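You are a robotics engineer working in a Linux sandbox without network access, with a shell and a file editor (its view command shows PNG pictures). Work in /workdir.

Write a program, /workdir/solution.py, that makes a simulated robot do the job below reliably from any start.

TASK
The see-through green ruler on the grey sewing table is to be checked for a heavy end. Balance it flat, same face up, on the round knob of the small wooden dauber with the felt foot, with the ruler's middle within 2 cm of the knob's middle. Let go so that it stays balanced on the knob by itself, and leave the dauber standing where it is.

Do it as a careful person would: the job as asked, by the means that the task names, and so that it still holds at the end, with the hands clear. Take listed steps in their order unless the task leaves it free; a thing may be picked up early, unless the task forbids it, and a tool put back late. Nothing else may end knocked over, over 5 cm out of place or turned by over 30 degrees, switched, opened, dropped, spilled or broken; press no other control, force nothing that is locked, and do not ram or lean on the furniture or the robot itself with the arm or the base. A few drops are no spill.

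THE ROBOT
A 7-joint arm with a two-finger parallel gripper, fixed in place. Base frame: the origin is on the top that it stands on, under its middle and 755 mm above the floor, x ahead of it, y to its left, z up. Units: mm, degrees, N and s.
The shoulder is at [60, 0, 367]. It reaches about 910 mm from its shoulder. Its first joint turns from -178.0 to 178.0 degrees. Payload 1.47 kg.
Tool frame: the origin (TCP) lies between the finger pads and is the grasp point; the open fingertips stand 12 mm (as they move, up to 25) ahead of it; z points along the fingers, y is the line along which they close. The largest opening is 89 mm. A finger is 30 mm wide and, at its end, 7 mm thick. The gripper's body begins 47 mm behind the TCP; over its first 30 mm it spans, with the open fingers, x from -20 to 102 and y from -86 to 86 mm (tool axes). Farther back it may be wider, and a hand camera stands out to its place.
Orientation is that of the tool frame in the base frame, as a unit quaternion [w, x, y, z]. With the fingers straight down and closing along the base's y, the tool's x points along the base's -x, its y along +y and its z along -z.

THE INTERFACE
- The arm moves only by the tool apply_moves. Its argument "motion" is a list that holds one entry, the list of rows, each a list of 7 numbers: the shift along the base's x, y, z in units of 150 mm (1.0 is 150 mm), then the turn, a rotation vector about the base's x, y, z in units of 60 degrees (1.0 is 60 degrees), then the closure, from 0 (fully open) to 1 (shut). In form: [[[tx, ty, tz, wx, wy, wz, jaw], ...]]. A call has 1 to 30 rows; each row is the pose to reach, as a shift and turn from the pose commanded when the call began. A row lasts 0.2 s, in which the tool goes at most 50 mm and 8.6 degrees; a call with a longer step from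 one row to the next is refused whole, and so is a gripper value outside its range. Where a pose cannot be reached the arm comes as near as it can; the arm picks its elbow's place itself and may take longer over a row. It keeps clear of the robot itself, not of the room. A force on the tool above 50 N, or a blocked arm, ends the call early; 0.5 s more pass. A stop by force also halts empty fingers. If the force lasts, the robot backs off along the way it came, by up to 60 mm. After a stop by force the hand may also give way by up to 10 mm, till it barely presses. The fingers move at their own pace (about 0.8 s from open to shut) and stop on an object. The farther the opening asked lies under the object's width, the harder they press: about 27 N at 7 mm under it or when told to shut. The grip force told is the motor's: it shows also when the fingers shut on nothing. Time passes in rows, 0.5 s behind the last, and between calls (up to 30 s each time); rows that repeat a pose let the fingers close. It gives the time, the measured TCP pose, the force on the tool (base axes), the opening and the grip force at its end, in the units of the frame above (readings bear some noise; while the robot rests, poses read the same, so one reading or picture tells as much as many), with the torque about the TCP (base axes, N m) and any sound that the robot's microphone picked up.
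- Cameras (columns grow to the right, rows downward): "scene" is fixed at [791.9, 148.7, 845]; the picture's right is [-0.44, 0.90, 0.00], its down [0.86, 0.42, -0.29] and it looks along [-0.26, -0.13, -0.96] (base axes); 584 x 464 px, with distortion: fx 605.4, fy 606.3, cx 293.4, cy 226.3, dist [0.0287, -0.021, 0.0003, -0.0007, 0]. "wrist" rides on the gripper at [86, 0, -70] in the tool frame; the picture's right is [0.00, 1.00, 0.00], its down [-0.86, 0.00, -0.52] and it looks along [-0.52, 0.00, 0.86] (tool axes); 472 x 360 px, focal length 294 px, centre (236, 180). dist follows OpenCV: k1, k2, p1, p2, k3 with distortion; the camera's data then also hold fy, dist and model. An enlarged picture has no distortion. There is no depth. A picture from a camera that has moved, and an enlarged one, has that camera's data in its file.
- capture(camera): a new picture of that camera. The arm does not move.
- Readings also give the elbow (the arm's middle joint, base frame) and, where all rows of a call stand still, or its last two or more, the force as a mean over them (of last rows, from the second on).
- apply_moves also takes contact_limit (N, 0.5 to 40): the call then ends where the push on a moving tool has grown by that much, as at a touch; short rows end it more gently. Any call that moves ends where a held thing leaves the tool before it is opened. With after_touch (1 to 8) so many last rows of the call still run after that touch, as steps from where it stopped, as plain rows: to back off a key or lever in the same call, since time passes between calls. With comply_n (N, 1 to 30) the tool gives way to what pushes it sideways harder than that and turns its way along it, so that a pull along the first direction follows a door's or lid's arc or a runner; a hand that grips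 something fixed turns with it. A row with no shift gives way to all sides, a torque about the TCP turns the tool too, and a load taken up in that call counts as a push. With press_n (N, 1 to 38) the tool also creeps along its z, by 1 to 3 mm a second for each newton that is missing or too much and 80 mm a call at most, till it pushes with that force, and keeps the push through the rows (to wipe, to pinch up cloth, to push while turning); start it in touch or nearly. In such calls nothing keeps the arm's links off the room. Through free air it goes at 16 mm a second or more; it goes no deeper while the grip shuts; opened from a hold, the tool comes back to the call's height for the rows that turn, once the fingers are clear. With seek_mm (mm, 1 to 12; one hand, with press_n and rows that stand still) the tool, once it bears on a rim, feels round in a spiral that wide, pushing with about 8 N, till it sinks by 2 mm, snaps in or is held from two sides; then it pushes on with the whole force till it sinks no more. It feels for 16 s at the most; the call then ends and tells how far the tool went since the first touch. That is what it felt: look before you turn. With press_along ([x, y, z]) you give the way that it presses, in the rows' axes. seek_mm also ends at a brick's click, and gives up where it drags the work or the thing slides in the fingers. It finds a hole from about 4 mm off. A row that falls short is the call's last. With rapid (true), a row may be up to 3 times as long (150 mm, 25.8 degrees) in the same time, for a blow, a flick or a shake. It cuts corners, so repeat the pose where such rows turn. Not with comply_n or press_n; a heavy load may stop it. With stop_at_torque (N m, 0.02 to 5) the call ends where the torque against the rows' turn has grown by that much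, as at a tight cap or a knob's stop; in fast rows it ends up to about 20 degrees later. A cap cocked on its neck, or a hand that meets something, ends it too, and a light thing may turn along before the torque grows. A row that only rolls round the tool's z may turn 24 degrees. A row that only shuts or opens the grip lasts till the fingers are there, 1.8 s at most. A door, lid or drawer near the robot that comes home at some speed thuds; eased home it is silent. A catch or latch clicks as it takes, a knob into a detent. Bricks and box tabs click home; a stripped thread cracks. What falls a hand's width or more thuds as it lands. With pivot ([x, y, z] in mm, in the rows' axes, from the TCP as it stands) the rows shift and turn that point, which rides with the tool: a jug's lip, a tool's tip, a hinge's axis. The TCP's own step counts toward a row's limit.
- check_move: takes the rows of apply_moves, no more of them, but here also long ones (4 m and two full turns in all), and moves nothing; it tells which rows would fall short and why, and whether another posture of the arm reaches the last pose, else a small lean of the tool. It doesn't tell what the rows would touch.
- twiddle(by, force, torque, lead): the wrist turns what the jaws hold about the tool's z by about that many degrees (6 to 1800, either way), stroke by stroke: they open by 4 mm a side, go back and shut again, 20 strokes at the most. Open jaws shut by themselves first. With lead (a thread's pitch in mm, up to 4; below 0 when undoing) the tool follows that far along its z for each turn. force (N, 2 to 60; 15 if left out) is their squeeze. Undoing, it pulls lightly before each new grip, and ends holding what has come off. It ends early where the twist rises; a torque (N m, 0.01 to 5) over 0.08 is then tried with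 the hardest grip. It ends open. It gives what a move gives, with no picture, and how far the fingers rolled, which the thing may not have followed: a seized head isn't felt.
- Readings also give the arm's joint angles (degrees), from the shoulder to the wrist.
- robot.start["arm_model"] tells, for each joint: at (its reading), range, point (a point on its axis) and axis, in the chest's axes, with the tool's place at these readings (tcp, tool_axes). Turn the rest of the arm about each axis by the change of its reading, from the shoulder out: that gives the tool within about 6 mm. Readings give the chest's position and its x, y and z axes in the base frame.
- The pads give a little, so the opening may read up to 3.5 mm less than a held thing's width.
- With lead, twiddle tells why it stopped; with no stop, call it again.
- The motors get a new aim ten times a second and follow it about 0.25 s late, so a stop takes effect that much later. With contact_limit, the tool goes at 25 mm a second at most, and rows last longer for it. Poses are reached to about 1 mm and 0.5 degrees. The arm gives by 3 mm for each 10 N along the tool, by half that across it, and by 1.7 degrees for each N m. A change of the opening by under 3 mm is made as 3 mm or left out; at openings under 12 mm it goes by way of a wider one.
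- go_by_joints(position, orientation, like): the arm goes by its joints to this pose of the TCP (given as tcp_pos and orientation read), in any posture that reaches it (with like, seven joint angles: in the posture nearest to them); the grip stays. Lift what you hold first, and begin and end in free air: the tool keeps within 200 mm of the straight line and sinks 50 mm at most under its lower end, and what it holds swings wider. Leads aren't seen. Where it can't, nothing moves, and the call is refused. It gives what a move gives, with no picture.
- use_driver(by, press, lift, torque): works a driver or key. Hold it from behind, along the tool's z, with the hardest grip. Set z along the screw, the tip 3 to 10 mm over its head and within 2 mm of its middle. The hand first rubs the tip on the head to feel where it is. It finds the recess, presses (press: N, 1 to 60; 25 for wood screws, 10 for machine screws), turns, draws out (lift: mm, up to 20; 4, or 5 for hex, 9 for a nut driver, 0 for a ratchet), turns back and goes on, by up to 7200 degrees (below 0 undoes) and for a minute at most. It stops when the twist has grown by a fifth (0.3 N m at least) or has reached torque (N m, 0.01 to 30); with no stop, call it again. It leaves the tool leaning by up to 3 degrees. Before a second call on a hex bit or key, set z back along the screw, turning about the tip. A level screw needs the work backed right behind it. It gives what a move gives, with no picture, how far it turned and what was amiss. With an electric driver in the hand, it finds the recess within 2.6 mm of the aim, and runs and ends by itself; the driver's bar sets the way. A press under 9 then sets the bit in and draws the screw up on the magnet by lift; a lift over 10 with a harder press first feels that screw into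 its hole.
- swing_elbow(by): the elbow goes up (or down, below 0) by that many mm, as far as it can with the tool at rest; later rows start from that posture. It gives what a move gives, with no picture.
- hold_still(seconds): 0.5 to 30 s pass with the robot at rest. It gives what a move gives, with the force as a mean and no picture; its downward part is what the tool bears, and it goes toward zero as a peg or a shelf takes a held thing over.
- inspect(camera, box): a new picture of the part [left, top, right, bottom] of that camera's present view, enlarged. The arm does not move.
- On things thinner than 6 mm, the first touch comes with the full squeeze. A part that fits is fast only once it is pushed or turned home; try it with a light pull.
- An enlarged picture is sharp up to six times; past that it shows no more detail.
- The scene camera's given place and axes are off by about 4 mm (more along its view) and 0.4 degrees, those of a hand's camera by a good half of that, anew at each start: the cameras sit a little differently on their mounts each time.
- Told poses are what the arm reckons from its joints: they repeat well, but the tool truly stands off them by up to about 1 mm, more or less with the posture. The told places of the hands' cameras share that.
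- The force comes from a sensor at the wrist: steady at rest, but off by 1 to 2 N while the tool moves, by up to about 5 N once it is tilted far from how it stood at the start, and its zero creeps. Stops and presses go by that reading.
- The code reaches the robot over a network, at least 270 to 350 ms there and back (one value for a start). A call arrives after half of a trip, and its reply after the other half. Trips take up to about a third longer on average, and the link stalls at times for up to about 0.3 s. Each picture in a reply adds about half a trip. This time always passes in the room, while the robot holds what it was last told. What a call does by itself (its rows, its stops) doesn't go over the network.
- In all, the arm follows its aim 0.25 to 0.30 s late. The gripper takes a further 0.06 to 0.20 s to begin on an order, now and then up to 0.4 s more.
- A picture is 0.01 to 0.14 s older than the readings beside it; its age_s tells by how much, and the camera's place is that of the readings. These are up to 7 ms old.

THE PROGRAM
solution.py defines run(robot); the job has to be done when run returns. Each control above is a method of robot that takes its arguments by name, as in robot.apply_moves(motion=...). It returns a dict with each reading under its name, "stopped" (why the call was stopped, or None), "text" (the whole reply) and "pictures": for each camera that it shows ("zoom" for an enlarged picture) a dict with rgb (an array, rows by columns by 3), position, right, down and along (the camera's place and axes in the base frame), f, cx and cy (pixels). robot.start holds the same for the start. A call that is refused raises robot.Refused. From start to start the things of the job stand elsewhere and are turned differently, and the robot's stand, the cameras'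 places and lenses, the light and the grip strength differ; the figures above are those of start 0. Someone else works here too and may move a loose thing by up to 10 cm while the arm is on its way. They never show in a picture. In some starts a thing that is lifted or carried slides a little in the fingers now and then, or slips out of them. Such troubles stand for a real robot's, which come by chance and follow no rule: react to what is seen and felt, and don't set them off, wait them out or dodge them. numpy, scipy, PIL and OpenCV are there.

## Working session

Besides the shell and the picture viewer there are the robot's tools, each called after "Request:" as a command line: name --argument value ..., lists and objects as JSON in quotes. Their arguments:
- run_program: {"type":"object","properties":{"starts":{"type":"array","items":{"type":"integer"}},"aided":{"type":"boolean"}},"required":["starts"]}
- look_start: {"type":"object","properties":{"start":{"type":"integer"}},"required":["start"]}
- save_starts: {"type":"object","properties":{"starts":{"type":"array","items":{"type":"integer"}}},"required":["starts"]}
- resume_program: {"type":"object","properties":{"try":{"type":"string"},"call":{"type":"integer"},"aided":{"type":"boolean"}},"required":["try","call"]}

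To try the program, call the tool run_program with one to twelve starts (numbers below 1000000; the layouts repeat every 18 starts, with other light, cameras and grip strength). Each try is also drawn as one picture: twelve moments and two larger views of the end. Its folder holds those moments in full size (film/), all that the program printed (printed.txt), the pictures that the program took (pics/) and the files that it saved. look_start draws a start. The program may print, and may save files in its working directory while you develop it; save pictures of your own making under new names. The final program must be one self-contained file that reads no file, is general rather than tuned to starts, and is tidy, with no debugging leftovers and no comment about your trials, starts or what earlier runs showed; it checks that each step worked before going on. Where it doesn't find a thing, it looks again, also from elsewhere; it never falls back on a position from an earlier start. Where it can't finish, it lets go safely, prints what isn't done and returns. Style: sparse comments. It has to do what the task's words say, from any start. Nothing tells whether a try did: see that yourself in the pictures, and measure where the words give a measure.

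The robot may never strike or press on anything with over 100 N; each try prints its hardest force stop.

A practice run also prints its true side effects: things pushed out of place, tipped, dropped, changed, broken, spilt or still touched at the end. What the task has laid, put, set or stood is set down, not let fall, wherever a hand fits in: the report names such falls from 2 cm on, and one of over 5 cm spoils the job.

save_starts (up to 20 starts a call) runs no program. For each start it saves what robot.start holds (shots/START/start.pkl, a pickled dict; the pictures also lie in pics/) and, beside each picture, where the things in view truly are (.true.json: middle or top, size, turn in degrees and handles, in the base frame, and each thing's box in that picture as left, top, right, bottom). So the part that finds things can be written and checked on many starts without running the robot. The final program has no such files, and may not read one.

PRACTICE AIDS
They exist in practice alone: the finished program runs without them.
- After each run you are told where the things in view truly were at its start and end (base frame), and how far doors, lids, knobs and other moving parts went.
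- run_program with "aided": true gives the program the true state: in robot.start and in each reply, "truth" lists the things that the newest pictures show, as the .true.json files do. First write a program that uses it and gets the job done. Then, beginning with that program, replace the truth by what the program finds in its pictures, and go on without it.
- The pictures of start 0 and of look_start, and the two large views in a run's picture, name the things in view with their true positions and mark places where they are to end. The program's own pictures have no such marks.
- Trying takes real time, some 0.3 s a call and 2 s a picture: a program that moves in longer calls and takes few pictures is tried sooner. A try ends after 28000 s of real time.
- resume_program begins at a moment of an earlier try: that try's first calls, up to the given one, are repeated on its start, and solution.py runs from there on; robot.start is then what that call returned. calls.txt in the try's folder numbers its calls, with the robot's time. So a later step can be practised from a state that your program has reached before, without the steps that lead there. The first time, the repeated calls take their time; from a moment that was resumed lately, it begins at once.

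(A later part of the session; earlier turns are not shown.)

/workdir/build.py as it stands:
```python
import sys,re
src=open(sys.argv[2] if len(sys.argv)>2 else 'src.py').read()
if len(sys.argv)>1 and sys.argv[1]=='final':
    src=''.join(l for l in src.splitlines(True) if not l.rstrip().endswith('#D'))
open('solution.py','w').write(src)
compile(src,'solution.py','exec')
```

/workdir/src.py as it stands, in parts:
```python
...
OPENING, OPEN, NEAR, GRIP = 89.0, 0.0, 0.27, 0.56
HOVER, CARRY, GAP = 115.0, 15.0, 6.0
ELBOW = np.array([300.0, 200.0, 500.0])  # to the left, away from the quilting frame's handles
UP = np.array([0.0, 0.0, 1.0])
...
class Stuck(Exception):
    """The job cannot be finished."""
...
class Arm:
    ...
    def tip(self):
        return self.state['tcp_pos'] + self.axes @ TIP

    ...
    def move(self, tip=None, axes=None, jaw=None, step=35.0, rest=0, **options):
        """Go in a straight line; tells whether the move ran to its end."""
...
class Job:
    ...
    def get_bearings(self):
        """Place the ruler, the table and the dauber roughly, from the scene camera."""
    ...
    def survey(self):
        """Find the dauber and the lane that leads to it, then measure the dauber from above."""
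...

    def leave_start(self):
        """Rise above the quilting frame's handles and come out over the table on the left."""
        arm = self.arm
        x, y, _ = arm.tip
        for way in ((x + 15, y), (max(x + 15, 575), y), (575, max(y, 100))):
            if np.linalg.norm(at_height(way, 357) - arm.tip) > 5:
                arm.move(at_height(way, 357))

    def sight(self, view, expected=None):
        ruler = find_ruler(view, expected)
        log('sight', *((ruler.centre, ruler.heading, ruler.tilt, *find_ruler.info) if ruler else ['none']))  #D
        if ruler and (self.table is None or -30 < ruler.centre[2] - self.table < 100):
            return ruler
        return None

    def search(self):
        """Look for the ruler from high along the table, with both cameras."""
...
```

```bash
cd /workdir && python3 - <<'EOF'
s=open('src.py').read()
a=s[s.index("    def leave_start(self):"):s.index("    def sight(self")]
b='''    def leave_start(self):
        """Feel the way up past the quilting frame's leaning handlebars, then out to the left."""
        arm = self.arm
        x, y, z = arm.tip
        y = max(y, 0) if y > -150 else y  # beside the bars, step clear of them before rising
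        arm.move(jaw=GRIP, rest=3)
        for aside in (0, -20, 20, -40):
            arm.move(np.array([x, y + aside, z]), contact_limit=5)
            if arm.move(np.array([x + 15, y + aside, HIGH]), contact_limit=5):
                break
        else:
            raise Stuck('the hand is caught under something')
        arm.move(np.array([max(x + 15, 575), arm.tip[1], HIGH]))
        arm.move(np.array([575, max(y, 100), HIGH]), jaw=OPEN)

'''
s=s.replace(a,b)
s=s.replace("HOVER, CARRY, GAP = 115.0, 15.0, 6.0","HIGH, HOVER, CARRY, GAP = 357.0, 115.0, 15.0, 6.0")
s=s.replace("# to the left, away from the quilting frame's handles","# to the left, away from the quilting frame")
open('src.py','w').write(s)
EOF
python3 build.py dev && cat >> solution.py <<'EOF'


def run(robot):
    job = Job(robot)
    job.get_bearings()
    job.survey()
EOF
```

```text
(no output)
```

Request:
run_program --starts '[232,329,318,316,383,346,365,340,385,331,14,6]'

```text
start 232: the program ran to its end; ended at 29 s after 9 calls; force stops 0; side effects: none; picture: runs/032_start232/film.png
truly, at the start (base frame, mm): quilting ruler middle [728.0, -43.0, -33.0], turned -98.0 degrees; felt dauber middle [780.0, 250.0, -4.0], turned -90.0 degrees; quilting frame top carriage middle [150.0, -354.0, 196.0], slid to 0.0 (shut 0.0, open 240.0)
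truly, at the end (base frame, mm): quilting ruler middle [728.0, -43.0, -33.0], turned -98.0 degrees; felt dauber middle [780.0, 250.0, -4.0], turned -90.0 degrees; magnetic pin dish middle [800.0, 160.0, -22.0], turned -90.0 degrees; thread spool middle [970.0, 200.0, 58.0], turned 25.0 degrees; clip tin middle [960.0, 250.0, 0.0], turned -78.0 degrees; power adapter middle [870.0, -90.0, -20.0], turned -80.0 degrees; rolled floral fabric middle [950.0, -50.0, -10.0], turned -42.0 degrees; quilt clip middle [1085.0, 180.0, -25.0], turned -77.0 degrees; quilt clip middle [1085.0, 225.0, -25.0], turned -104.0 degrees; pattern booklet middle [950.0, -80.0, -33.0], turned -82.0 degrees; quilt clip middle [1113.0, 225.0, -25.0], turned -88.0 degrees; quilt clip middle [1113.0, 180.0, -25.0], turned -89.0 degrees; clip box middle [1130.0, 200.0, -5.0], turned -85.0 degrees; thread spool middle [1110.0, 45.0, 2.0], turned 175.0 degrees; quilt clip middle [1141.0, 225.0, -25.0], turned -103.0 degrees; quilt clip middle [1141.0, 180.0, -25.0], turned -102.0 degrees
truly, parts that move: quilting frame top carriage slides from 0 (shut) to 240 (open) mm: 0 at the start, 0 to 0 on the way, 0 at the end

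start 329: the program ran to its end; ended at 29 s after 9 calls; force stops 0; side effects: none; picture: runs/032_start329/film.png
truly, at the start (base frame, mm): quilting ruler middle [692.0, -90.0, -33.0], turned -98.0 degrees; felt dauber middle [780.0, 250.0, -4.0], turned -90.0 degrees; quilting frame top carriage middle [150.0, -354.0, 196.0], slid to 0.0 (shut 0.0, open 240.0)
truly, at the end (base frame, mm): quilting ruler middle [692.0, -90.0, -33.0], turned -98.0 degrees; felt dauber middle [780.0, 250.0, -4.0], turned -90.0 degrees; magnetic pin dish middle [800.0, 160.0, -22.0], turned -90.0 degrees; thread spool middle [970.0, 200.0, 58.0], turned 25.0 degrees; clip tin middle [960.0, 250.0, 0.0], turned -78.0 degrees; power adapter middle [870.0, -90.0, -20.0], turned -80.0 degrees; rolled floral fabric middle [950.0, -50.0, -10.0], turned -42.0 degrees; pattern booklet middle [950.0, -80.0, -33.0], turned -82.0 degrees; clip box middle [1130.0, 200.0, -5.0], turned -85.0 degrees; thread stand middle [1125.0, 70.0, 120.0], turned -90.0 degrees
truly, parts that move: quilting frame top carriage slides from 0 (shut) to 240 (open) mm: 0 at the start, 0 to 0 on the way, 0 at the end

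start 318: the program ran to its end; ended at 32 s after 9 calls; force stops 0; side effects: none; picture: runs/032_start318/film.png
truly, at the start (base frame, mm): quilting ruler middle [654.0, -68.0, -33.0], turned -98.0 degrees; felt dauber middle [730.0, 250.0, -4.0], turned -90.0 degrees; quilting frame top carriage middle [100.0, -354.0, 196.0], slid to 0.0 (shut 0.0, open 240.0); power adapter middle [820.0, -90.0, -20.0], turned -80.0 degrees
truly, at the end (base frame, mm): quilting ruler middle [654.0, -68.0, -33.0], turned -98.0 degrees; felt dauber middle [730.0, 250.0, -4.0], turned -90.0 degrees; magnetic pin dish middle [750.0, 160.0, -22.0], turned -90.0 degrees; thread spool middle [920.0, 200.0, 58.0], turned 25.0 degrees; clip tin middle [910.0, 250.0, 0.0], turned -78.0 degrees; power adapter middle [820.0, -90.0, -20.0], turned -80.0 degrees; rolled floral fabric middle [900.0, -50.0, -10.0], turned -42.0 degrees; quilt clip middle [1035.0, 180.0, -25.0], turned -77.0 degrees; quilt clip middle [1035.0, 225.0, -25.0], turned -104.0 degrees; pattern booklet middle [900.0, -80.0, -33.0], turned -82.0 degrees; quilt clip middle [1063.0, 225.0, -25.0], turned -88.0 degrees; quilt clip middle [1063.0, 180.0, -25.0], turned -89.0 degrees; clip box middle [1080.0, 200.0, -5.0], turned -85.0 degrees; thread spool middle [1060.0, 45.0, 2.0], turned 175.0 degrees; quilt clip middle [1091.0, 225.0, -25.0], turned -103.0 degrees; quilt clip middle [1091.0, 180.0, -25.0], turned -102.0 degrees
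truly, parts that move: quilting frame top carriage slides from 0 (shut) to 240 (open) mm: 0 at the start, 0 to 0 on the way, 0 at the end

start 316: the program ran to its end; ended at 26 s after 9 calls; force stops 0; side effects: none; picture: runs/032_start316/film.png
truly, at the start (base frame, mm): quilting ruler middle [666.0, -76.0, -33.0], turned -98.0 degrees; felt dauber middle [730.0, 250.0, -4.0], turned -90.0 degrees; quilting frame back left machine clamp middle [243.0, -250.0, 154.0], slid to 0.0 (shut 0.0, open 50.0); quilting frame top carriage middle [100.0, -354.0, 196.0], slid to 0.0 (shut 0.0, open 240.0)
truly, at the end (base frame, mm): quilting ruler middle [666.0, -76.0, -33.0], turned -98.0 degrees; felt dauber middle [730.0, 250.0, -4.0], turned -90.0 degrees; magnetic pin dish middle [750.0, 160.0, -22.0], turned -90.0 degrees; clip tin middle [910.0, 250.0, 0.0], turned -78.0 degrees; power adapter middle [820.0, -90.0, -20.0], turned -80.0 degrees; rolled floral fabric middle [900.0, -50.0, -10.0], turned -42.0 degrees; pattern booklet middle [900.0, -80.0, -33.0], turned -82.0 degrees
truly, parts that move: quilting frame back left machine clamp slides from 0 (shut) to 50 (open) mm: 0 at the start, 0 to 0 on the way, 0 at the end; quilting frame top carriage slides from 0 (shut) to 240 (open) mm: 0 at the start, 0 to 0 on the way, 0 at the end

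start 383: the program ran to its end; ended at 28 s after 9 calls; force stops 0; side effects: none; picture: runs/032_start383/film.png
truly, at the start (base frame, mm): quilting ruler middle [692.0, -90.0, -33.0], turned -98.0 degrees; felt dauber middle [780.0, 250.0, -4.0], turned -90.0 degrees; quilting frame back left clamp tab middle [292.0, -241.0, 175.0], turned to -0.0 degrees (shut 0.0, open 70.0); quilting frame back left machine clamp middle [293.0, -250.0, 154.0], slid to 0.0 (shut 0.0, open 50.0); quilting frame top carriage middle [150.0, -354.0, 196.0], slid to 0.0 (shut 0.0, open 240.0)
truly, at the end (base frame, mm): quilting ruler middle [692.0, -90.0, -33.0], turned -98.0 degrees; felt dauber middle [780.0, 250.0, -4.0], turned -90.0 degrees; magnetic pin dish middle [800.0, 160.0, -22.0], turned -90.0 degrees; clip tin middle [960.0, 250.0, 0.0], turned -78.0 degrees; power adapter middle [870.0, -90.0, -20.0], turned -80.0 degrees; rolled floral fabric middle [950.0, -50.0, -10.0], turned -42.0 degrees; open tin of leather balm middle [900.0, 500.0, -26.0], turned -90.0 degrees; pattern booklet middle [950.0, -80.0, -33.0], turned -82.0 degrees
truly, parts that move: quilting frame back left clamp tab turns from 0 (shut) to 70 (open) degrees: -0 at the start, -0 to -0 on the way, -0 at the end; quilting frame back left machine clamp slides from 0 (shut) to 50 (open) mm: 0 at the start, 0 to 0 on the way, 0 at the end; quilting frame top carriage slides from 0 (shut) to 240 (open) mm: 0 at the start, 0 to 0 on the way, 0 at the end

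start 346: the program ran to its end; ended at 28 s after 9 calls; force stops 0; side effects: none; picture: runs/032_start346/film.png
truly, at the start (base frame, mm): quilting ruler middle [733.0, -36.0, -33.0], turned -98.0 degrees; felt dauber middle [780.0, 250.0, -4.0], turned -90.0 degrees; quilting frame top carriage middle [150.0, -354.0, 196.0], slid to 0.0 (shut 0.0, open 240.0); magnetic pin dish middle [800.0, 160.0, -22.0], turned -90.0 degrees
truly, at the end (base frame, mm): quilting ruler middle [733.0, -36.0, -33.0], turned -98.0 degrees; felt dauber middle [780.0, 250.0, -4.0], turned -90.0 degrees; magnetic pin dish middle [800.0, 160.0, -22.0], turned -90.0 degrees; thread spool middle [970.0, 200.0, 58.0], turned 25.0 degrees; clip tin middle [960.0, 250.0, 0.0], turned -78.0 degrees; open tin of leather balm middle [900.0, 500.0, -26.0], turned -90.0 degrees; power adapter middle [870.0, -90.0, -20.0], turned -80.0 degrees; rolled floral fabric middle [950.0, -50.0, -10.0], turned -42.0 degrees; quilt clip middle [1085.0, 225.0, -25.0], turned -104.0 degrees; quilt clip middle [1085.0, 180.0, -25.0], turned -77.0 degrees; pattern booklet middle [950.0, -80.0, -33.0], turned -82.0 degrees; quilt clip middle [1113.0, 225.0, -25.0], turned -88.0 degrees; clip box middle [1130.0, 200.0, -5.0], turned -85.0 degrees; thread stand middle [1125.0, 70.0, 120.0], turned -90.0 degrees
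truly, parts that move: quilting frame top carriage slides from 0 (shut) to 240 (open) mm: 0 at the start, 0 to 0 on the way, 0 at the end

start 365: the program ran to its end; ended at 27 s after 9 calls; force stops 0; side effects: none; picture: runs/032_start365/film.png
truly, at the start (base frame, mm): quilting ruler middle [692.0, -90.0, -33.0], turned -98.0 degrees; felt dauber middle [780.0, 250.0, -4.0], turned -90.0 degrees; quilting frame top carriage middle [150.0, -354.0, 196.0], slid to 0.0 (shut 0.0, open 240.0); power adapter middle [870.0, -90.0, -20.0], turned -80.0 degrees
truly, at the end (base frame, mm): quilting ruler middle [692.0, -90.0, -33.0], turned -98.0 degrees; felt dauber middle [780.0, 250.0, -4.0], turned -90.0 degrees; magnetic pin dish middle [800.0, 160.0, -22.0], turned -90.0 degrees; thread spool middle [970.0, 200.0, 58.0], turned 25.0 degrees; clip tin middle [960.0, 250.0, 0.0], turned -78.0 degrees; power adapter middle [870.0, -90.0, -20.0], turned -80.0 degrees; rolled floral fabric middle [950.0, -50.0, -10.0], turned -42.0 degrees; open tin of leather balm middle [900.0, 500.0, -26.0], turned -90.0 degrees; quilt clip middle [1085.0, 225.0, -25.0], turned -104.0 degrees; pattern booklet middle [950.0, -80.0, -33.0], turned -82.0 degrees; clip box middle [1130.0, 200.0, -5.0], turned -85.0 degrees
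truly, parts that move: quilting frame top carriage slides from 0 (shut) to 240 (open) mm: 0 at the start, 0 to 0 on the way, 0 at the end

start 340: the program ran to its end; ended at 27 s after 9 calls; force stops 0; side effects: none; picture: runs/032_start340/film.png
truly, at the start (base frame, mm): quilting ruler middle [728.0, -43.0, -33.0], turned -98.0 degrees; felt dauber middle [780.0, 250.0, -4.0], turned -90.0 degrees; quilting frame back left clamp tab middle [292.0, -241.0, 175.0], turned to -0.0 degrees (shut 0.0, open 70.0); quilting frame back left machine clamp middle [293.0, -250.0, 154.0], slid to 0.0 (shut 0.0, open 50.0); quilting frame top carriage middle [150.0, -354.0, 196.0], slid to 0.0 (shut 0.0, open 240.0)
truly, at the end (base frame, mm): quilting ruler middle [728.0, -43.0, -33.0], turned -98.0 degrees; felt dauber middle [780.0, 250.0, -4.0], turned -90.0 degrees; magnetic pin dish middle [800.0, 160.0, -22.0], turned -90.0 degrees; thread spool middle [970.0, 200.0, 58.0], turned 25.0 degrees; clip tin middle [960.0, 250.0, 0.0], turned -78.0 degrees; open tin of leather balm middle [900.0, 500.0, -26.0], turned -90.0 degrees; rolled floral fabric middle [950.0, -50.0, -10.0], turned -42.0 degrees; power adapter middle [870.0, -90.0, -20.0], turned -80.0 degrees; pattern booklet middle [950.0, -80.0, -33.0], turned -82.0 degrees
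truly, parts that move: quilting frame back left clamp tab turns from 0 (shut) to 70 (open) degrees: -0 at the start, -0 to -0 on the way, -0 at the end; quilting frame back left machine clamp slides from 0 (shut) to 50 (open) mm: 0 at the start, 0 to 0 on the way, 0 at the end; quilting frame top carriage slides from 0 (shut) to 240 (open) mm: 0 at the start, 0 to 0 on the way, 0 at the end

start 385: the program ran to its end; ended at 26 s after 9 calls; force stops 0; side effects: none; picture: runs/032_start385/film.png
truly, at the start (base frame, mm): quilting ruler middle [763.0, -178.0, -33.0], turned -98.0 degrees; felt dauber middle [780.0, 250.0, -4.0], turned -90.0 degrees; quilting frame back left clamp tab middle [292.0, -241.0, 175.0], turned to -0.0 degrees (shut 0.0, open 70.0); quilting frame back left machine clamp middle [293.0, -250.0, 154.0], slid to 0.0 (shut 0.0, open 50.0); quilting frame top carriage middle [150.0, -354.0, 196.0], slid to 0.0 (shut 0.0, open 240.0); quilting frame carriage brake middle [79.0, -204.0, 118.0], turned to -0.0 degrees (shut 0.0, open 70.0); quilting frame front left clamp tab middle [8.0, -251.0, 175.0], turned to -0.0 degrees (shut 0.0, open 70.0); quilting frame front left machine clamp middle [8.0, -260.0, 154.0], slid to 0.0 (shut 0.0, open 50.0); quilting frame front right clamp tab middle [16.0, -491.0, 175.0], turned to -0.0 degrees (shut 0.0, open 70.0); quilting frame front right machine clamp middle [16.0, -482.0, 154.0], slid to 0.0 (shut 0.0, open 50.0); quilting frame lower carriage middle [16.0, -390.0, 53.0], slid to 0.0 (shut -420.0, open 340.0)
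truly, at the end (base frame, mm): quilting ruler middle [763.0, -178.0, -33.0], turned -98.0 degrees; felt dauber middle [780.0, 250.0, -4.0], turned -90.0 degrees; magnetic pin dish middle [800.0, 160.0, -22.0], turned -90.0 degrees; thread spool middle [970.0, 200.0, 58.0], turned 25.0 degrees; clip tin middle [960.0, 250.0, 0.0], turned -78.0 degrees; power adapter middle [870.0, -90.0, -20.0], turned -80.0 degrees; rolled floral fabric middle [950.0, -50.0, -10.0], turned -42.0 degrees; quilt clip middle [1085.0, 180.0, -25.0], turned -77.0 degrees; quilt clip middle [1085.0, 225.0, -25.0], turned -104.0 degrees; pattern booklet middle [950.0, -80.0, -33.0], turned -82.0 degrees; quilt clip middle [1113.0, 225.0, -25.0], turned -88.0 degrees; quilt clip middle [1113.0, 180.0, -25.0], turned -89.0 degrees; clip box middle [1130.0, 200.0, -5.0], turned -85.0 degrees; thread spool middle [1110.0, 45.0, 2.0], turned 175.0 degrees; quilt clip middle [1141.0, 225.0, -25.0], turned -103.0 degrees; quilt clip middle [1141.0, 180.0, -25.0], turned -102.0 degrees
truly, parts that move: quilting frame back left clamp tab turns from 0 (shut) to 70 (open) degrees: -0 at the start, -0 to -0 on the way, -0 at the end; quilting frame back left machine clamp slides from 0 (shut) to 50 (open) mm: 0 at the start, 0 to 0 on the way, 0 at the end; quilting frame top carriage slides from 0 (shut) to 240 (open) mm: 0 at the start, 0 to 0 on the way, 0 at the end; quilting frame carriage brake turns from 0 (shut) to 70 (open) degrees: -0 at the start, -0 to -0 on the way, -0 at the end; quilting frame front left clamp tab turns from 0 (shut) to 70 (open) degrees: -0 at the start, -0 to -0 on the way, -0 at the end; quilting frame front left machine clamp slides from 0 (shut) to 50 (open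) mm: 0 at the start, 0 to 0 on the way, 0 at the end; quilting frame front right clamp tab turns from 0 (shut) to 70 (open) degrees: -0 at the start, -0 to -0 on the way, -0 at the end; quilting frame front right machine clamp slides from 0 (shut) to 50 (open) mm: 0 at the start, 0 to 0 on the way, 0 at the end

start 331: the program ran to its end; ended at 25 s after 9 calls; force stops 0; side effects: none; picture: runs/032_start331/film.png
truly, at the start (base frame, mm): quilting ruler middle [763.0, -178.0, -33.0], turned -98.0 degrees; felt dauber middle [780.0, 250.0, -4.0], turned -90.0 degrees; quilting frame top carriage middle [150.0, -354.0, 196.0], slid to 0.0 (shut 0.0, open 240.0)
truly, at the end (base frame, mm): quilting ruler middle [763.0, -178.0, -33.0], turned -98.0 degrees; felt dauber middle [780.0, 250.0, -4.0], turned -90.0 degrees; magnetic pin dish middle [800.0, 160.0, -22.0], turned -90.0 degrees; clip tin middle [960.0, 250.0, 0.0], turned -78.0 degrees; power adapter middle [870.0, -90.0, -20.0], turned -80.0 degrees; rolled floral fabric middle [950.0, -50.0, -10.0], turned -42.0 degrees; pattern booklet middle [950.0, -80.0, -33.0], turned -82.0 degrees
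truly, parts that move: quilting frame top carriage slides from 0 (shut) to 240 (open) mm: 0 at the start, 0 to 0 on the way, 0 at the end

start 14: the program ran to its end; ended at 27 s after 9 calls; force stops 0; side effects: none; picture: runs/032_start14/film.png
truly, at the start (base frame, mm): quilting ruler middle [661.0, -107.0, -33.0], turned -98.0 degrees; felt dauber middle [730.0, 250.0, -4.0], turned -90.0 degrees; power adapter middle [820.0, -90.0, -20.0], turned -80.0 degrees; quilting frame top carriage middle [100.0, -354.0, 196.0], slid to 0.0 (shut 0.0, open 240.0)
truly, at the end (base frame, mm): quilting ruler middle [661.0, -107.0, -33.0], turned -98.0 degrees; felt dauber middle [730.0, 250.0, -4.0], turned -90.0 degrees; magnetic pin dish middle [750.0, 160.0, -22.0], turned -90.0 degrees; thread spool middle [920.0, 200.0, 58.0], turned 25.0 degrees; clip tin middle [910.0, 250.0, 0.0], turned -78.0 degrees; power adapter middle [820.0, -90.0, -20.0], turned -80.0 degrees; rolled floral fabric middle [900.0, -50.0, -10.0], turned -42.0 degrees; quilt clip middle [1035.0, 180.0, -25.0], turned -77.0 degrees; quilt clip middle [1035.0, 225.0, -25.0], turned -104.0 degrees; pattern booklet middle [900.0, -80.0, -33.0], turned -82.0 degrees; quilt clip middle [1063.0, 225.0, -25.0], turned -88.0 degrees; quilt clip middle [1063.0, 180.0, -25.0], turned -89.0 degrees; clip box middle [1080.0, 200.0, -5.0], turned -85.0 degrees; thread spool middle [1060.0, 45.0, 2.0], turned 175.0 degrees; thread stand middle [1075.0, 70.0, 120.0], turned -90.0 degrees
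truly, parts that move: quilting frame top carriage slides from 0 (shut) to 240 (open) mm: 0 at the start, 0 to 0 on the way, 0 at the end

start 6: the program ran to its end; ended at 26 s after 9 calls; force stops 0; side effects: none; picture: runs/032_start6/film.png
truly, at the start (base frame, mm): quilting ruler middle [727.0, -194.0, -33.0], turned -98.0 degrees; felt dauber middle [730.0, 250.0, -4.0], turned -90.0 degrees; quilting frame top carriage middle [100.0, -354.0, 196.0], slid to 0.0 (shut 0.0, open 240.0); power adapter middle [820.0, -90.0, -20.0], turned -80.0 degrees
truly, at the end (base frame, mm): quilting ruler middle [727.0, -194.0, -33.0], turned -98.0 degrees; felt dauber middle [730.0, 250.0, -4.0], turned -90.0 degrees; magnetic pin dish middle [750.0, 160.0, -22.0], turned -90.0 degrees; thread spool middle [920.0, 200.0, 58.0], turned 25.0 degrees; clip tin middle [910.0, 250.0, 0.0], turned -78.0 degrees; power adapter middle [820.0, -90.0, -20.0], turned -80.0 degrees; rolled floral fabric middle [900.0, -50.0, -10.0], turned -42.0 degrees; pattern booklet middle [900.0, -80.0, -33.0], turned -82.0 degrees
truly, parts that move: quilting frame top carriage slides from 0 (shut) to 240 (open) mm: 0 at the start, 0 to 0 on the way, 0 at the end
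```

```bash
cd /workdir && cp final_v4.py solution.py; for d in runs/030*/; do echo "== $d"; grep -v "^survey" $d/log.txt | head -7 | cut -c1-190; done
```

```text
== runs/030*/grep: runs/030*//log.txt: No such file or directory
```

```bash
cd /workdir && for d in runs/032*/; do echo "== $d"; grep -v "^survey" $d/log.txt | head -5 | cut -c1-175; done; grep -l stopped runs/032*/log.txt
```

```text
== runs/032_start14/
   move 2.2 [ 514.2 -190.3  155.1] err [ 0.   0.3 -0.1] F [-0.1 -0.1  0. ] w 39.3 el [196.   4. 632.] q [ 16.  19. -40. 125.  18.  42. 144.]  
   move 3.3 [ 514.2 -190.3  155.1] err [ 0.   0.3 -0.1] F [0. 0. 0.] w 39.3 el [196.   4. 632.] q [ 16.  19. -40. 125.  18.  42. 144.]  
   move 12.2 [ 529.2 -190.3  357. ] err [-0.5 -0.2  0.2] F [-0.1  0.2 -0.1] w 39.3 el [126. -15. 657.] q [ 20.   4. -44. 105.   3.  72. 155.]  
   move 13.5 [ 575.  -190.5  357. ] err [ 0.9 -0.4  0.4] F [-0.1 -0.3  0. ] w 39.3 el [178.  -2. 640.] q [ 17.  15. -43.  94.  10.  75. 152.]  
   move 16.3 [575. 100. 357.] err [ 0.1 -0.1  0.3] F [-0.2 -0.4 -0.1] w 88.8 el [133. 107. 635.] q [ 79.  22. -80. 100.  22.  77. 175.]  
== runs/032_start232/
   move 2.1 [394.9 -96.6 159.4] err [0. 0. 0.] F [-0.1  0.1 -0.1] w 38.8 el [ 93. 115. 640.] q [-82. -26.  68. 154.  36.  42. 136.]  
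   move 6.8 [394.9   0.  159.4] err [-0.8 -0.1 -0.2] F [ 0.  -0.1  0. ] w 38.8 el [ 44. 153. 622.] q [-65. -33.  70. 155.  45.  47. 147.]  
   move 15.5 [409.9   0.  357. ] err [0.3 0.1 0.4] F [-0.1  0.   0.1] w 38.8 el [  6. 173. 603.] q [-61. -44.  45. 133.  30.  83. 151.]  
   move 17.3 [5.75e+02 1.00e-01 3.57e+02] err [ 0.5  0.  -0.1] F [-0.2 -0.3  0.5] w 38.8 el [149. 111. 628.] q [-107.  -26.   93.  102.   27.   78.  160.]  
   move 18.7 [575. 100. 357.] err [-0.5  0.3  0.2] F [ 0.1 -0.2 -0.2] w 88.7 el [135. 151. 612.] q [-98. -33.  91.  99.  33.  82. 167.]  
== runs/032_start316/
   move 2.5 [ 382.1 -268.   239.6] err [ 0.   0.2 -0.2] F [-0.1  0.   0. ] w 39.1 el [ 75.  -8. 664.] q [-48.  -7.   6. 136.   1.  51. 138.]  
   move 3.5 [ 382.1 -268.   239.6] err [ 0.   0.2 -0.2] F [ 0.1 -0.1  0. ] w 39.1 el [ 75.  -8. 664.] q [-48.  -7.   6. 136.   1.  51. 138.]  
   move 9.2 [ 397.1 -268.   357. ] err [-0.5 -0.4  0.5] F [ 0.1 -0.1 -0.3] w 39.1 el [ 60.   9. 665.] q [-47. -11.   6. 120.   1.  71. 139.]  
   move 11.4 [ 575.  -268.4  357. ] err [ 0.9  0.1 -0.7] F [ 0.2  0.  -0.3] w 39.1 el [179. -78. 629.] q [-38.  18.  11.  85.  -4.  77. 154.]  
   move 14.9 [575. 100. 357.] err [-0.4  0.4  1.2] F [ 0.2 -0.1  0.1] w 88.8 el [133. 107. 635.] q [ 79.  22. -80. 100.  22.  77. 175.]  
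== runs/032_start318/
   move 2.3 [ 456.4 -139.7  142.1] err [-0.1  0.1 -0.1] F [-0.1  0.1  0. ] w 39.3 el [170.  80. 632.] q [ 58.  23. -77. 140.  36.  40. 133.]  
   move 8.7 [456.4   0.  142.1] err [ 0.2 -0.1  0.1] F [ 0.2 -0.4 -0.2] w 39.3 el [116. 127. 630.] q [ 88.  25. -86. 144.  40.  41. 150.]  
   move 18.2 [471.4   0.  357. ] err [-0.3 -0.2  0.3] F [ 0.1  0.  -0.2] w 39.3 el [ 57. 151. 624.] q [ 108.   35. -123.  123.   29.   79.  154.]  
   move 19.6 [ 5.75e+02 -2.00e-01  3.57e+02] err [ 1.   0.1 -0. ] F [ 0.  -0.1  0.3] w 39.3 el [148. 107. 630.] q [ 73.  25. -86. 102.  26.  78. 161.]  
   move 21.1 [575. 100. 357.] err [-0.5  0.1  0.3] F [0.1 0.  0.3] w 88.8 el [134. 145. 616.] q [ 82.  31. -88.  99.  32.  81. 169.]  
== runs/032_start329/
   move 2.2 [471.2 -77.3 142.1] err [0.1 0.3 0. ] F [ 0.   0.  -0.1] w 38.9 el [161. 134. 613.] q [ 71.  31. -81. 139.  46.  46. 136.]  
   move 6.2 [471.2   0.  142.1] err [-0.4  0.1 -0.7] F [-0.2  0.1 -0.2] w 38.9 el [127. 158. 610.] q [ 85.  33. -83. 140.  48.  46. 145.]  
   move 15.7 [486.2   0.  357. ] err [ 0.1 -0.6  0.6] F [-0.3 -0.4 -0.4] w 38.9 el [ 76. 161. 617.] q [ 101.   36. -118.  120.   32.   81.  152.]  
   move 17.1 [575.   -0.6 357. ] err [ 0.   0.6 -0.4] F [0.1 0.4 0. ] w 38.9 el [151. 120. 624.] q [ 73.  29. -89. 102.  29.  80. 158.]  
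   move 18.6 [575. 100. 357.] err [0.1 0.  0.4] F [ 0.1 -0.1  0.2] w 88.8 el [136. 147. 615.] q [ 81.  32. -88.  99.  32.  81. 168.]  
== runs/032_start331/
   move 2.3 [ 504.3 -212.8  240.3] err [0.1 0.1 0.1] F [-0.1 -0.2 -0.1] w 38.9 el [135. -35. 653.] q [-24.   6.  -3. 121.   0.  53. 153.]  
   move 3.4 [ 504.3 -212.8  240.3] err [0.1 0.1 0.1] F [ 0.  -0.1 -0.1] w 38.9 el [135. -35. 653.] q [-24.   6.  -3. 121.   0.  53. 153.]  
   move 8.9 [ 519.3 -212.8  357. ] err [-0.8 -0.2 -0.1] F [ 0.1 -0.4 -0.2] w 38.9 el [120. -28. 657.] q [-23.   3.  -3. 105.   0.  72. 154.]  
   move 10.2 [ 575. -213.  357.] err [ 1.   0.4 -0.1] F [ 0.4 -0.1  0.4] w 38.9 el [169. -44. 640.] q [-21.  13.  -2.  92.   0.  75. 157.]  
   move 14.0 [575. 100. 357.] err [-0.4 -1.8 -0.1] F [ 0.1 -0.2  0.2] w 88.4 el [133. 104. 636.] q [ 79.  22. -79. 100.  22.  77. 175.]  
== runs/032_start340/
   move 2.2 [ 470.7 -279.2  159.6] err [0.1 0.  0. ] F [0.  0.1 0. ] w 39.1 el [182. -45. 635.] q [-10.  16. -26. 124.  11.  42. 137.]  
   move 3.2 [ 470.7 -279.2  159.6] err [ 0.1  0.  -0.1] F [0. 0. 0.] w 39.1 el [182. -45. 635.] q [-10.  16. -26. 124.  11.  42. 137.]  
   move 11.9 [ 485.7 -279.2  357. ] err [ 0.  -0.1  0. ] F [0.1 0.2 0. ] w 39.1 el [123. -33. 656.] q [ -7.   4. -28. 104.   2.  72. 144.]  
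   move 13.3 [ 575.  -279.3  357. ] err [-0.1 -0.2  0.8] F [-0.4  0.   0.3] w 39.1 el [203. -45. 624.] q [ -9.  21. -26.  83.   9.  78. 145.]  
   move 16.5 [575. 100. 357.] err [-0.1  0.5 -0.7] F [ 0.  -0.1  0.2] w 88.5 el [132. 106. 636.] q [ 80.  22. -80. 100.  22.  76. 175.]  
== runs/032_start346/
   move 2.2 [474.7 -54.9 143.3] err [0.1 0.1 0. ] F [ 0.1 -0.2  0. ] w 39.5 el [153. 142. 611.] q [ 75.  32. -82. 139.  46.  46. 138.]  
   move 5.3 [474.7   0.  143.3] err [-0.2 -0.5 -0.5] F [ 0.1 -0.1  0.6] w 39.5 el [130. 159. 609.] q [ 84.  33. -83. 140.  48.  47. 145.]  
   move 14.8 [489.7   0.  357. ] err [0.1 0.8 0.8] F [ 0.  -0.5  0. ] w 39.5 el [ 78. 159. 618.] q [ 100.   36. -117.  119.   32.   81.  153.]  
   move 16.4 [575.    0.8 357. ] err [ 0.1 -0.7 -0.6] F [-0.3 -0.5  0.3] w 39.5 el [151. 121. 623.] q [ 73.  29. -89. 102.  29.  80. 158.]  
   move 17.9 [575. 100. 357.] err [-0.7  0.4  0. ] F [-0.2  0.  -0.1] w 88.9 el [135. 148. 614.] q [ 82.  32. -88.  99.  32.  81. 168.]  
== runs/032_start365/
   move 2.3 [ 504.2 -213.   158.7] err [-0.1  0.2 -0.2] F [-0.1  0.   0. ] w 39.2 el [175. -43. 638.] q [-16.  14. -10. 126.   4.  40. 151.]  
   move 3.4 [ 504.2 -213.   158.7] err [-0.1  0.2 -0.2] F [ 0.2 -0.1  0. ] w 39.2 el [175. -43. 638.] q [-16.  14. -10. 126.   4.  40. 151.]  
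   move 12.2 [ 519.2 -213.   357. ] err [0.1 0.1 0.2] F [ 0.3  0.1 -0.2] w 39.2 el [122. -27. 657.] q [-14.   3. -11. 105.   0.  72. 154.]  
   move 13.5 [ 575.  -212.9  357. ] err [ 0.2 -0.4  0.2] F [-0.3 -0.1  0.3] w 39.2 el [172. -37. 640.] q [-14.  13. -11.  92.   2.  75. 155.]  
   move 16.4 [575. 100. 357.] err [ 0.2 -0.4 -0.2] F [-0.2 -0.3 -0.1] w 88.5 el [133. 106. 635.] q [ 79.  22. -79. 100.  22.  77. 176.]  
== runs/032_start383/
   move 2.3 [ 479.5 -263.8  151.9] err [0.  0.1 0. ] F [0. 0. 0.] w 38.8 el [176. -57. 635.] q [-21.  16. -12. 125.   5.  40. 143.]  
   move 3.4 [ 479.5 -263.8  151.9] err [ 0.   0.1 -0.1] F [0.1 0.2 0. ] w 38.8 el [176. -57. 635.] q [-21.  16. -12. 125.   5.  40. 143.]  
   move 12.5 [ 494.5 -263.8  357. ] err [-0.2 -0.1  0.1] F [-0.4 -0.2 -0.1] w 38.8 el [121. -34. 656.] q [-19.   3. -14. 104.   1.  72. 147.]  
   move 13.9 [ 575.  -263.9  357. ] err [ 0.3 -0.1 -0.1] F [ 0.  -0.2  0. ] w 38.8 el [189. -53. 630.] q [-18.  18. -12.  86.   4.  77. 150.]  
   move 17.3 [575. 100. 357.] err [-0.3 -0.2  0.1] F [ 0.2 -0.5  0.1] w 88.7 el [132. 106. 636.] q [ 79.  22. -80. 100.  22.  77. 176.]  
== runs/032_start385/
   move 2.4 [ 372.  -305.2  223.1] err [0.1 0.  0. ] F [-0.1  0.  -0.2] w 38.9 el [ 90. -30. 662.] q [-47.  -2.   2. 134.   0.  48. 134.]  
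   move 3.5 [ 372.  -305.2  223.1] err [0.1 0.  0. ] F [-0.2  0.3  0. ] w 38.9 el [ 90. -30. 662.] q [-47.  -2.   2. 134.   0.  48. 134.]  
   move 9.8 [ 387.  -305.2  357. ] err [0.  0.8 0.4] F [ 0.1  0.2 -0.2] w 38.9 el [ 68.  -7. 665.] q [-46.  -8.   2. 117.   0.  71. 136.]  
   move 12.0 [ 575.  -304.4  357. ] err [ 0.1 -0.4 -0.8] F [-0.3  0.1 -0.2] w 38.9 el [192. -89. 619.] q [-36.  22.   6.  79.  -2.  79. 150.]  
   move 15.7 [575. 100. 357.] err [ 0.1 -0.9  0.7] F [-0.5 -0.9  0. ] w 88.4 el [133. 107. 635.] q [ 79.  22. -80. 100.  22.  77. 175.]  
== runs/032_start6/
   move 2.2 [ 495.9 -208.5  184.8] err [ 0.1 -0.1  0.2] F [-0.1  0.   0. ] w 38.8 el [165. -15. 645.] q [  8.  12. -35. 126.   9.  45. 147.]  
   move 3.2 [ 495.9 -208.5  184.8] err [ 0.1 -0.1  0.2] F [0. 0. 0.] w 38.8 el [165. -15. 645.] q [  8.  12. -35. 126.   9.  45. 147.]  
   move 11.0 [ 510.9 -208.5  357. ] err [-0.8  0.1 -0.1] F [-0.2  0.  -0.2] w 39.2 el [112. -22. 659.] q [ 10.   1. -36. 107.   0.  72. 154.]  
   move 12.2 [ 575.  -208.4  357. ] err [1.  0.6 0.4] F [-0.2 -0.2  0.2] w 39.2 el [181. -14. 639.] q [  8.  15. -35.  92.   8.  76. 152.]  
   move 14.9 [575. 100. 357.] err [-0.4 -0.5 -0.5] F [-0.2 -0.5 -0.1] w 88.8 el [134. 105. 636.] q [ 79.  22. -79. 100.  22.  77. 175.]  
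```

```bash
cd /workdir && python3 build.py dev && sed -i '/y = max(y, 0) if y > -150/d' solution.py && cat >> solution.py <<'EOF'


def run(robot):
    job = Job(robot)
    job.get_bearings()
EOF
```

```text
(no output)
```

Request:
run_program --starts '[232]'

```text
start 232: the program ran to its end; ended at 29 s after 9 calls; force stops 0; side effects: none; picture: runs/033_start232/film.png
truly, at the start (base frame, mm): quilting ruler middle [728.0, -43.0, -33.0], turned -98.0 degrees; felt dauber middle [780.0, 250.0, -4.0], turned -90.0 degrees; quilting frame top carriage middle [150.0, -354.0, 196.0], slid to 0.0 (shut 0.0, open 240.0)
truly, at the end (base frame, mm): quilting ruler middle [728.0, -43.0, -33.0], turned -98.0 degrees; felt dauber middle [780.0, 250.0, -4.0], turned -90.0 degrees
truly, parts that move: quilting frame top carriage slides from 0 (shut) to 240 (open) mm: 0 at the start, 0 to 0 on the way, -0 at the end
```

```bash
cd /workdir && python3 build.py final; cut -c1-250 runs/033*/log.txt
```

```text
   move 2.1 [394.9 -96.6 159.4] err [0. 0. 0.] F [0.  0.1 0. ] w 38.8 el [ 93. 115. 640.] q [-82. -26.  68. 154.  36.  42. 136.]  
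   move 3.1 [394.9 -96.6 159.4] err [0. 0. 0.] F [-0.1  0.  -0.1] w 38.8 el [ 93. 115. 640.] q [-82. -26.  68. 154.  36.  42. 136.]  
   move 6.8 [409.9 -96.6 357. ] err [ -10.8    0.6 -136.7] F [ 0.   0.1 -0.1] w 38.8 el [ 67. 148. 625.] q [-75. -34.  57. 149.  35.  57. 136.] stopped in row 3: the force on the tool changed by 
   move 10.1 [ 394.9 -116.6  159.4] err [ 0.1 -0.4  0. ] F [ 0.1  0.4 -0.2] w 38.8 el [100.  96. 646.] q [-85. -22.  68. 153.  32.  41. 136.]  
   move 12.3 [ 409.9 -116.6  357. ] err [ -12.7   -0.  -172.5] F [0.1 0.  0.2] w 38.8 el [ 89. 115. 640.] q [-81. -27.  63. 151.  33.  47. 135.] stopped in row 1: the force on the tool changed by 
   move 15.0 [394.9 -76.6 159.4] err [-0.2 -0.3 -0.1] F [0.  0.  0.1] w 38.8 el [ 81. 120. 639.] q [-77. -26.  67. 154.  37.  43. 139.]  
   move 23.7 [409.9 -76.6 357. ] err [ 0.1 -1.1  0.1] F [-0.1  0.1 -0.1] w 38.8 el [ 42. 163. 615.] q [-71. -40.  44. 132.  27.  80. 141.]  
   move 26.2 [575.  -77.7 357. ] err [-1.  -0.1  0.3] F [-0.3 -0.2  0.1] w 38.8 el [156.  65. 641.] q [-120.  -19.  101.  102.   19.   76.  157.]  
   move 29.0 [575. 100. 357.] err [ 0.8  0.3 -0.2] F [-0.1 -0.2  0.1] w 88.7 el [137. 155. 609.] q [-99. -34.  91.  99.  34.  82. 167.]  
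```

```bash
cd /workdir && python3 build.py final && cp solution.py final_v5.py && awk 'length>100{print FILENAME": "FNR": "length": "$0}' solution.py; grep -n " log(\|HOOK\|\.info\|note(\|open(" solution.py; diff final_v4.py solution.py
```

```text
18,19c18,19
< HOVER, CARRY, GAP = 115.0, 15.0, 6.0
< ELBOW = np.array([300.0, 200.0, 500.0])  # to the left, away from the quilting frame's handles
---
> HIGH, HOVER, CARRY, GAP = 357.0, 115.0, 15.0, 6.0
> ELBOW = np.array([300.0, 200.0, 500.0])  # to the left, away from the quilting frame
479c479
<         """Rise above the quilting frame's handles and come out over the table on the left."""
---
>         """Feel the way up past the quilting frame's leaning handlebars, then out to the left."""
481,484c481,491
<         x, y, _ = arm.tip
<         for way in ((x + 15, y), (max(x + 15, 575), y), (575, max(y, 100))):
<             if np.linalg.norm(at_height(way, 357) - arm.tip) > 5:
<                 arm.move(at_height(way, 357))
---
>         x, y, z = arm.tip
>         y = max(y, 0) if y > -150 else y  # beside the bars, step clear of them before rising
>         arm.move(jaw=GRIP, rest=3)
>         for aside in (0, -20, 20, -40):
>             arm.move(np.array([x, y + aside, z]), contact_limit=5)
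>             if arm.move(np.array([x + 15, y + aside, HIGH]), contact_limit=5):
>                 break
>         else:
>             raise Stuck('the hand is caught under something')
>         arm.move(np.array([max(x + 15, 575), arm.tip[1], HIGH]))
>         arm.move(np.array([575, max(y, 100), HIGH]), jaw=OPEN)
```

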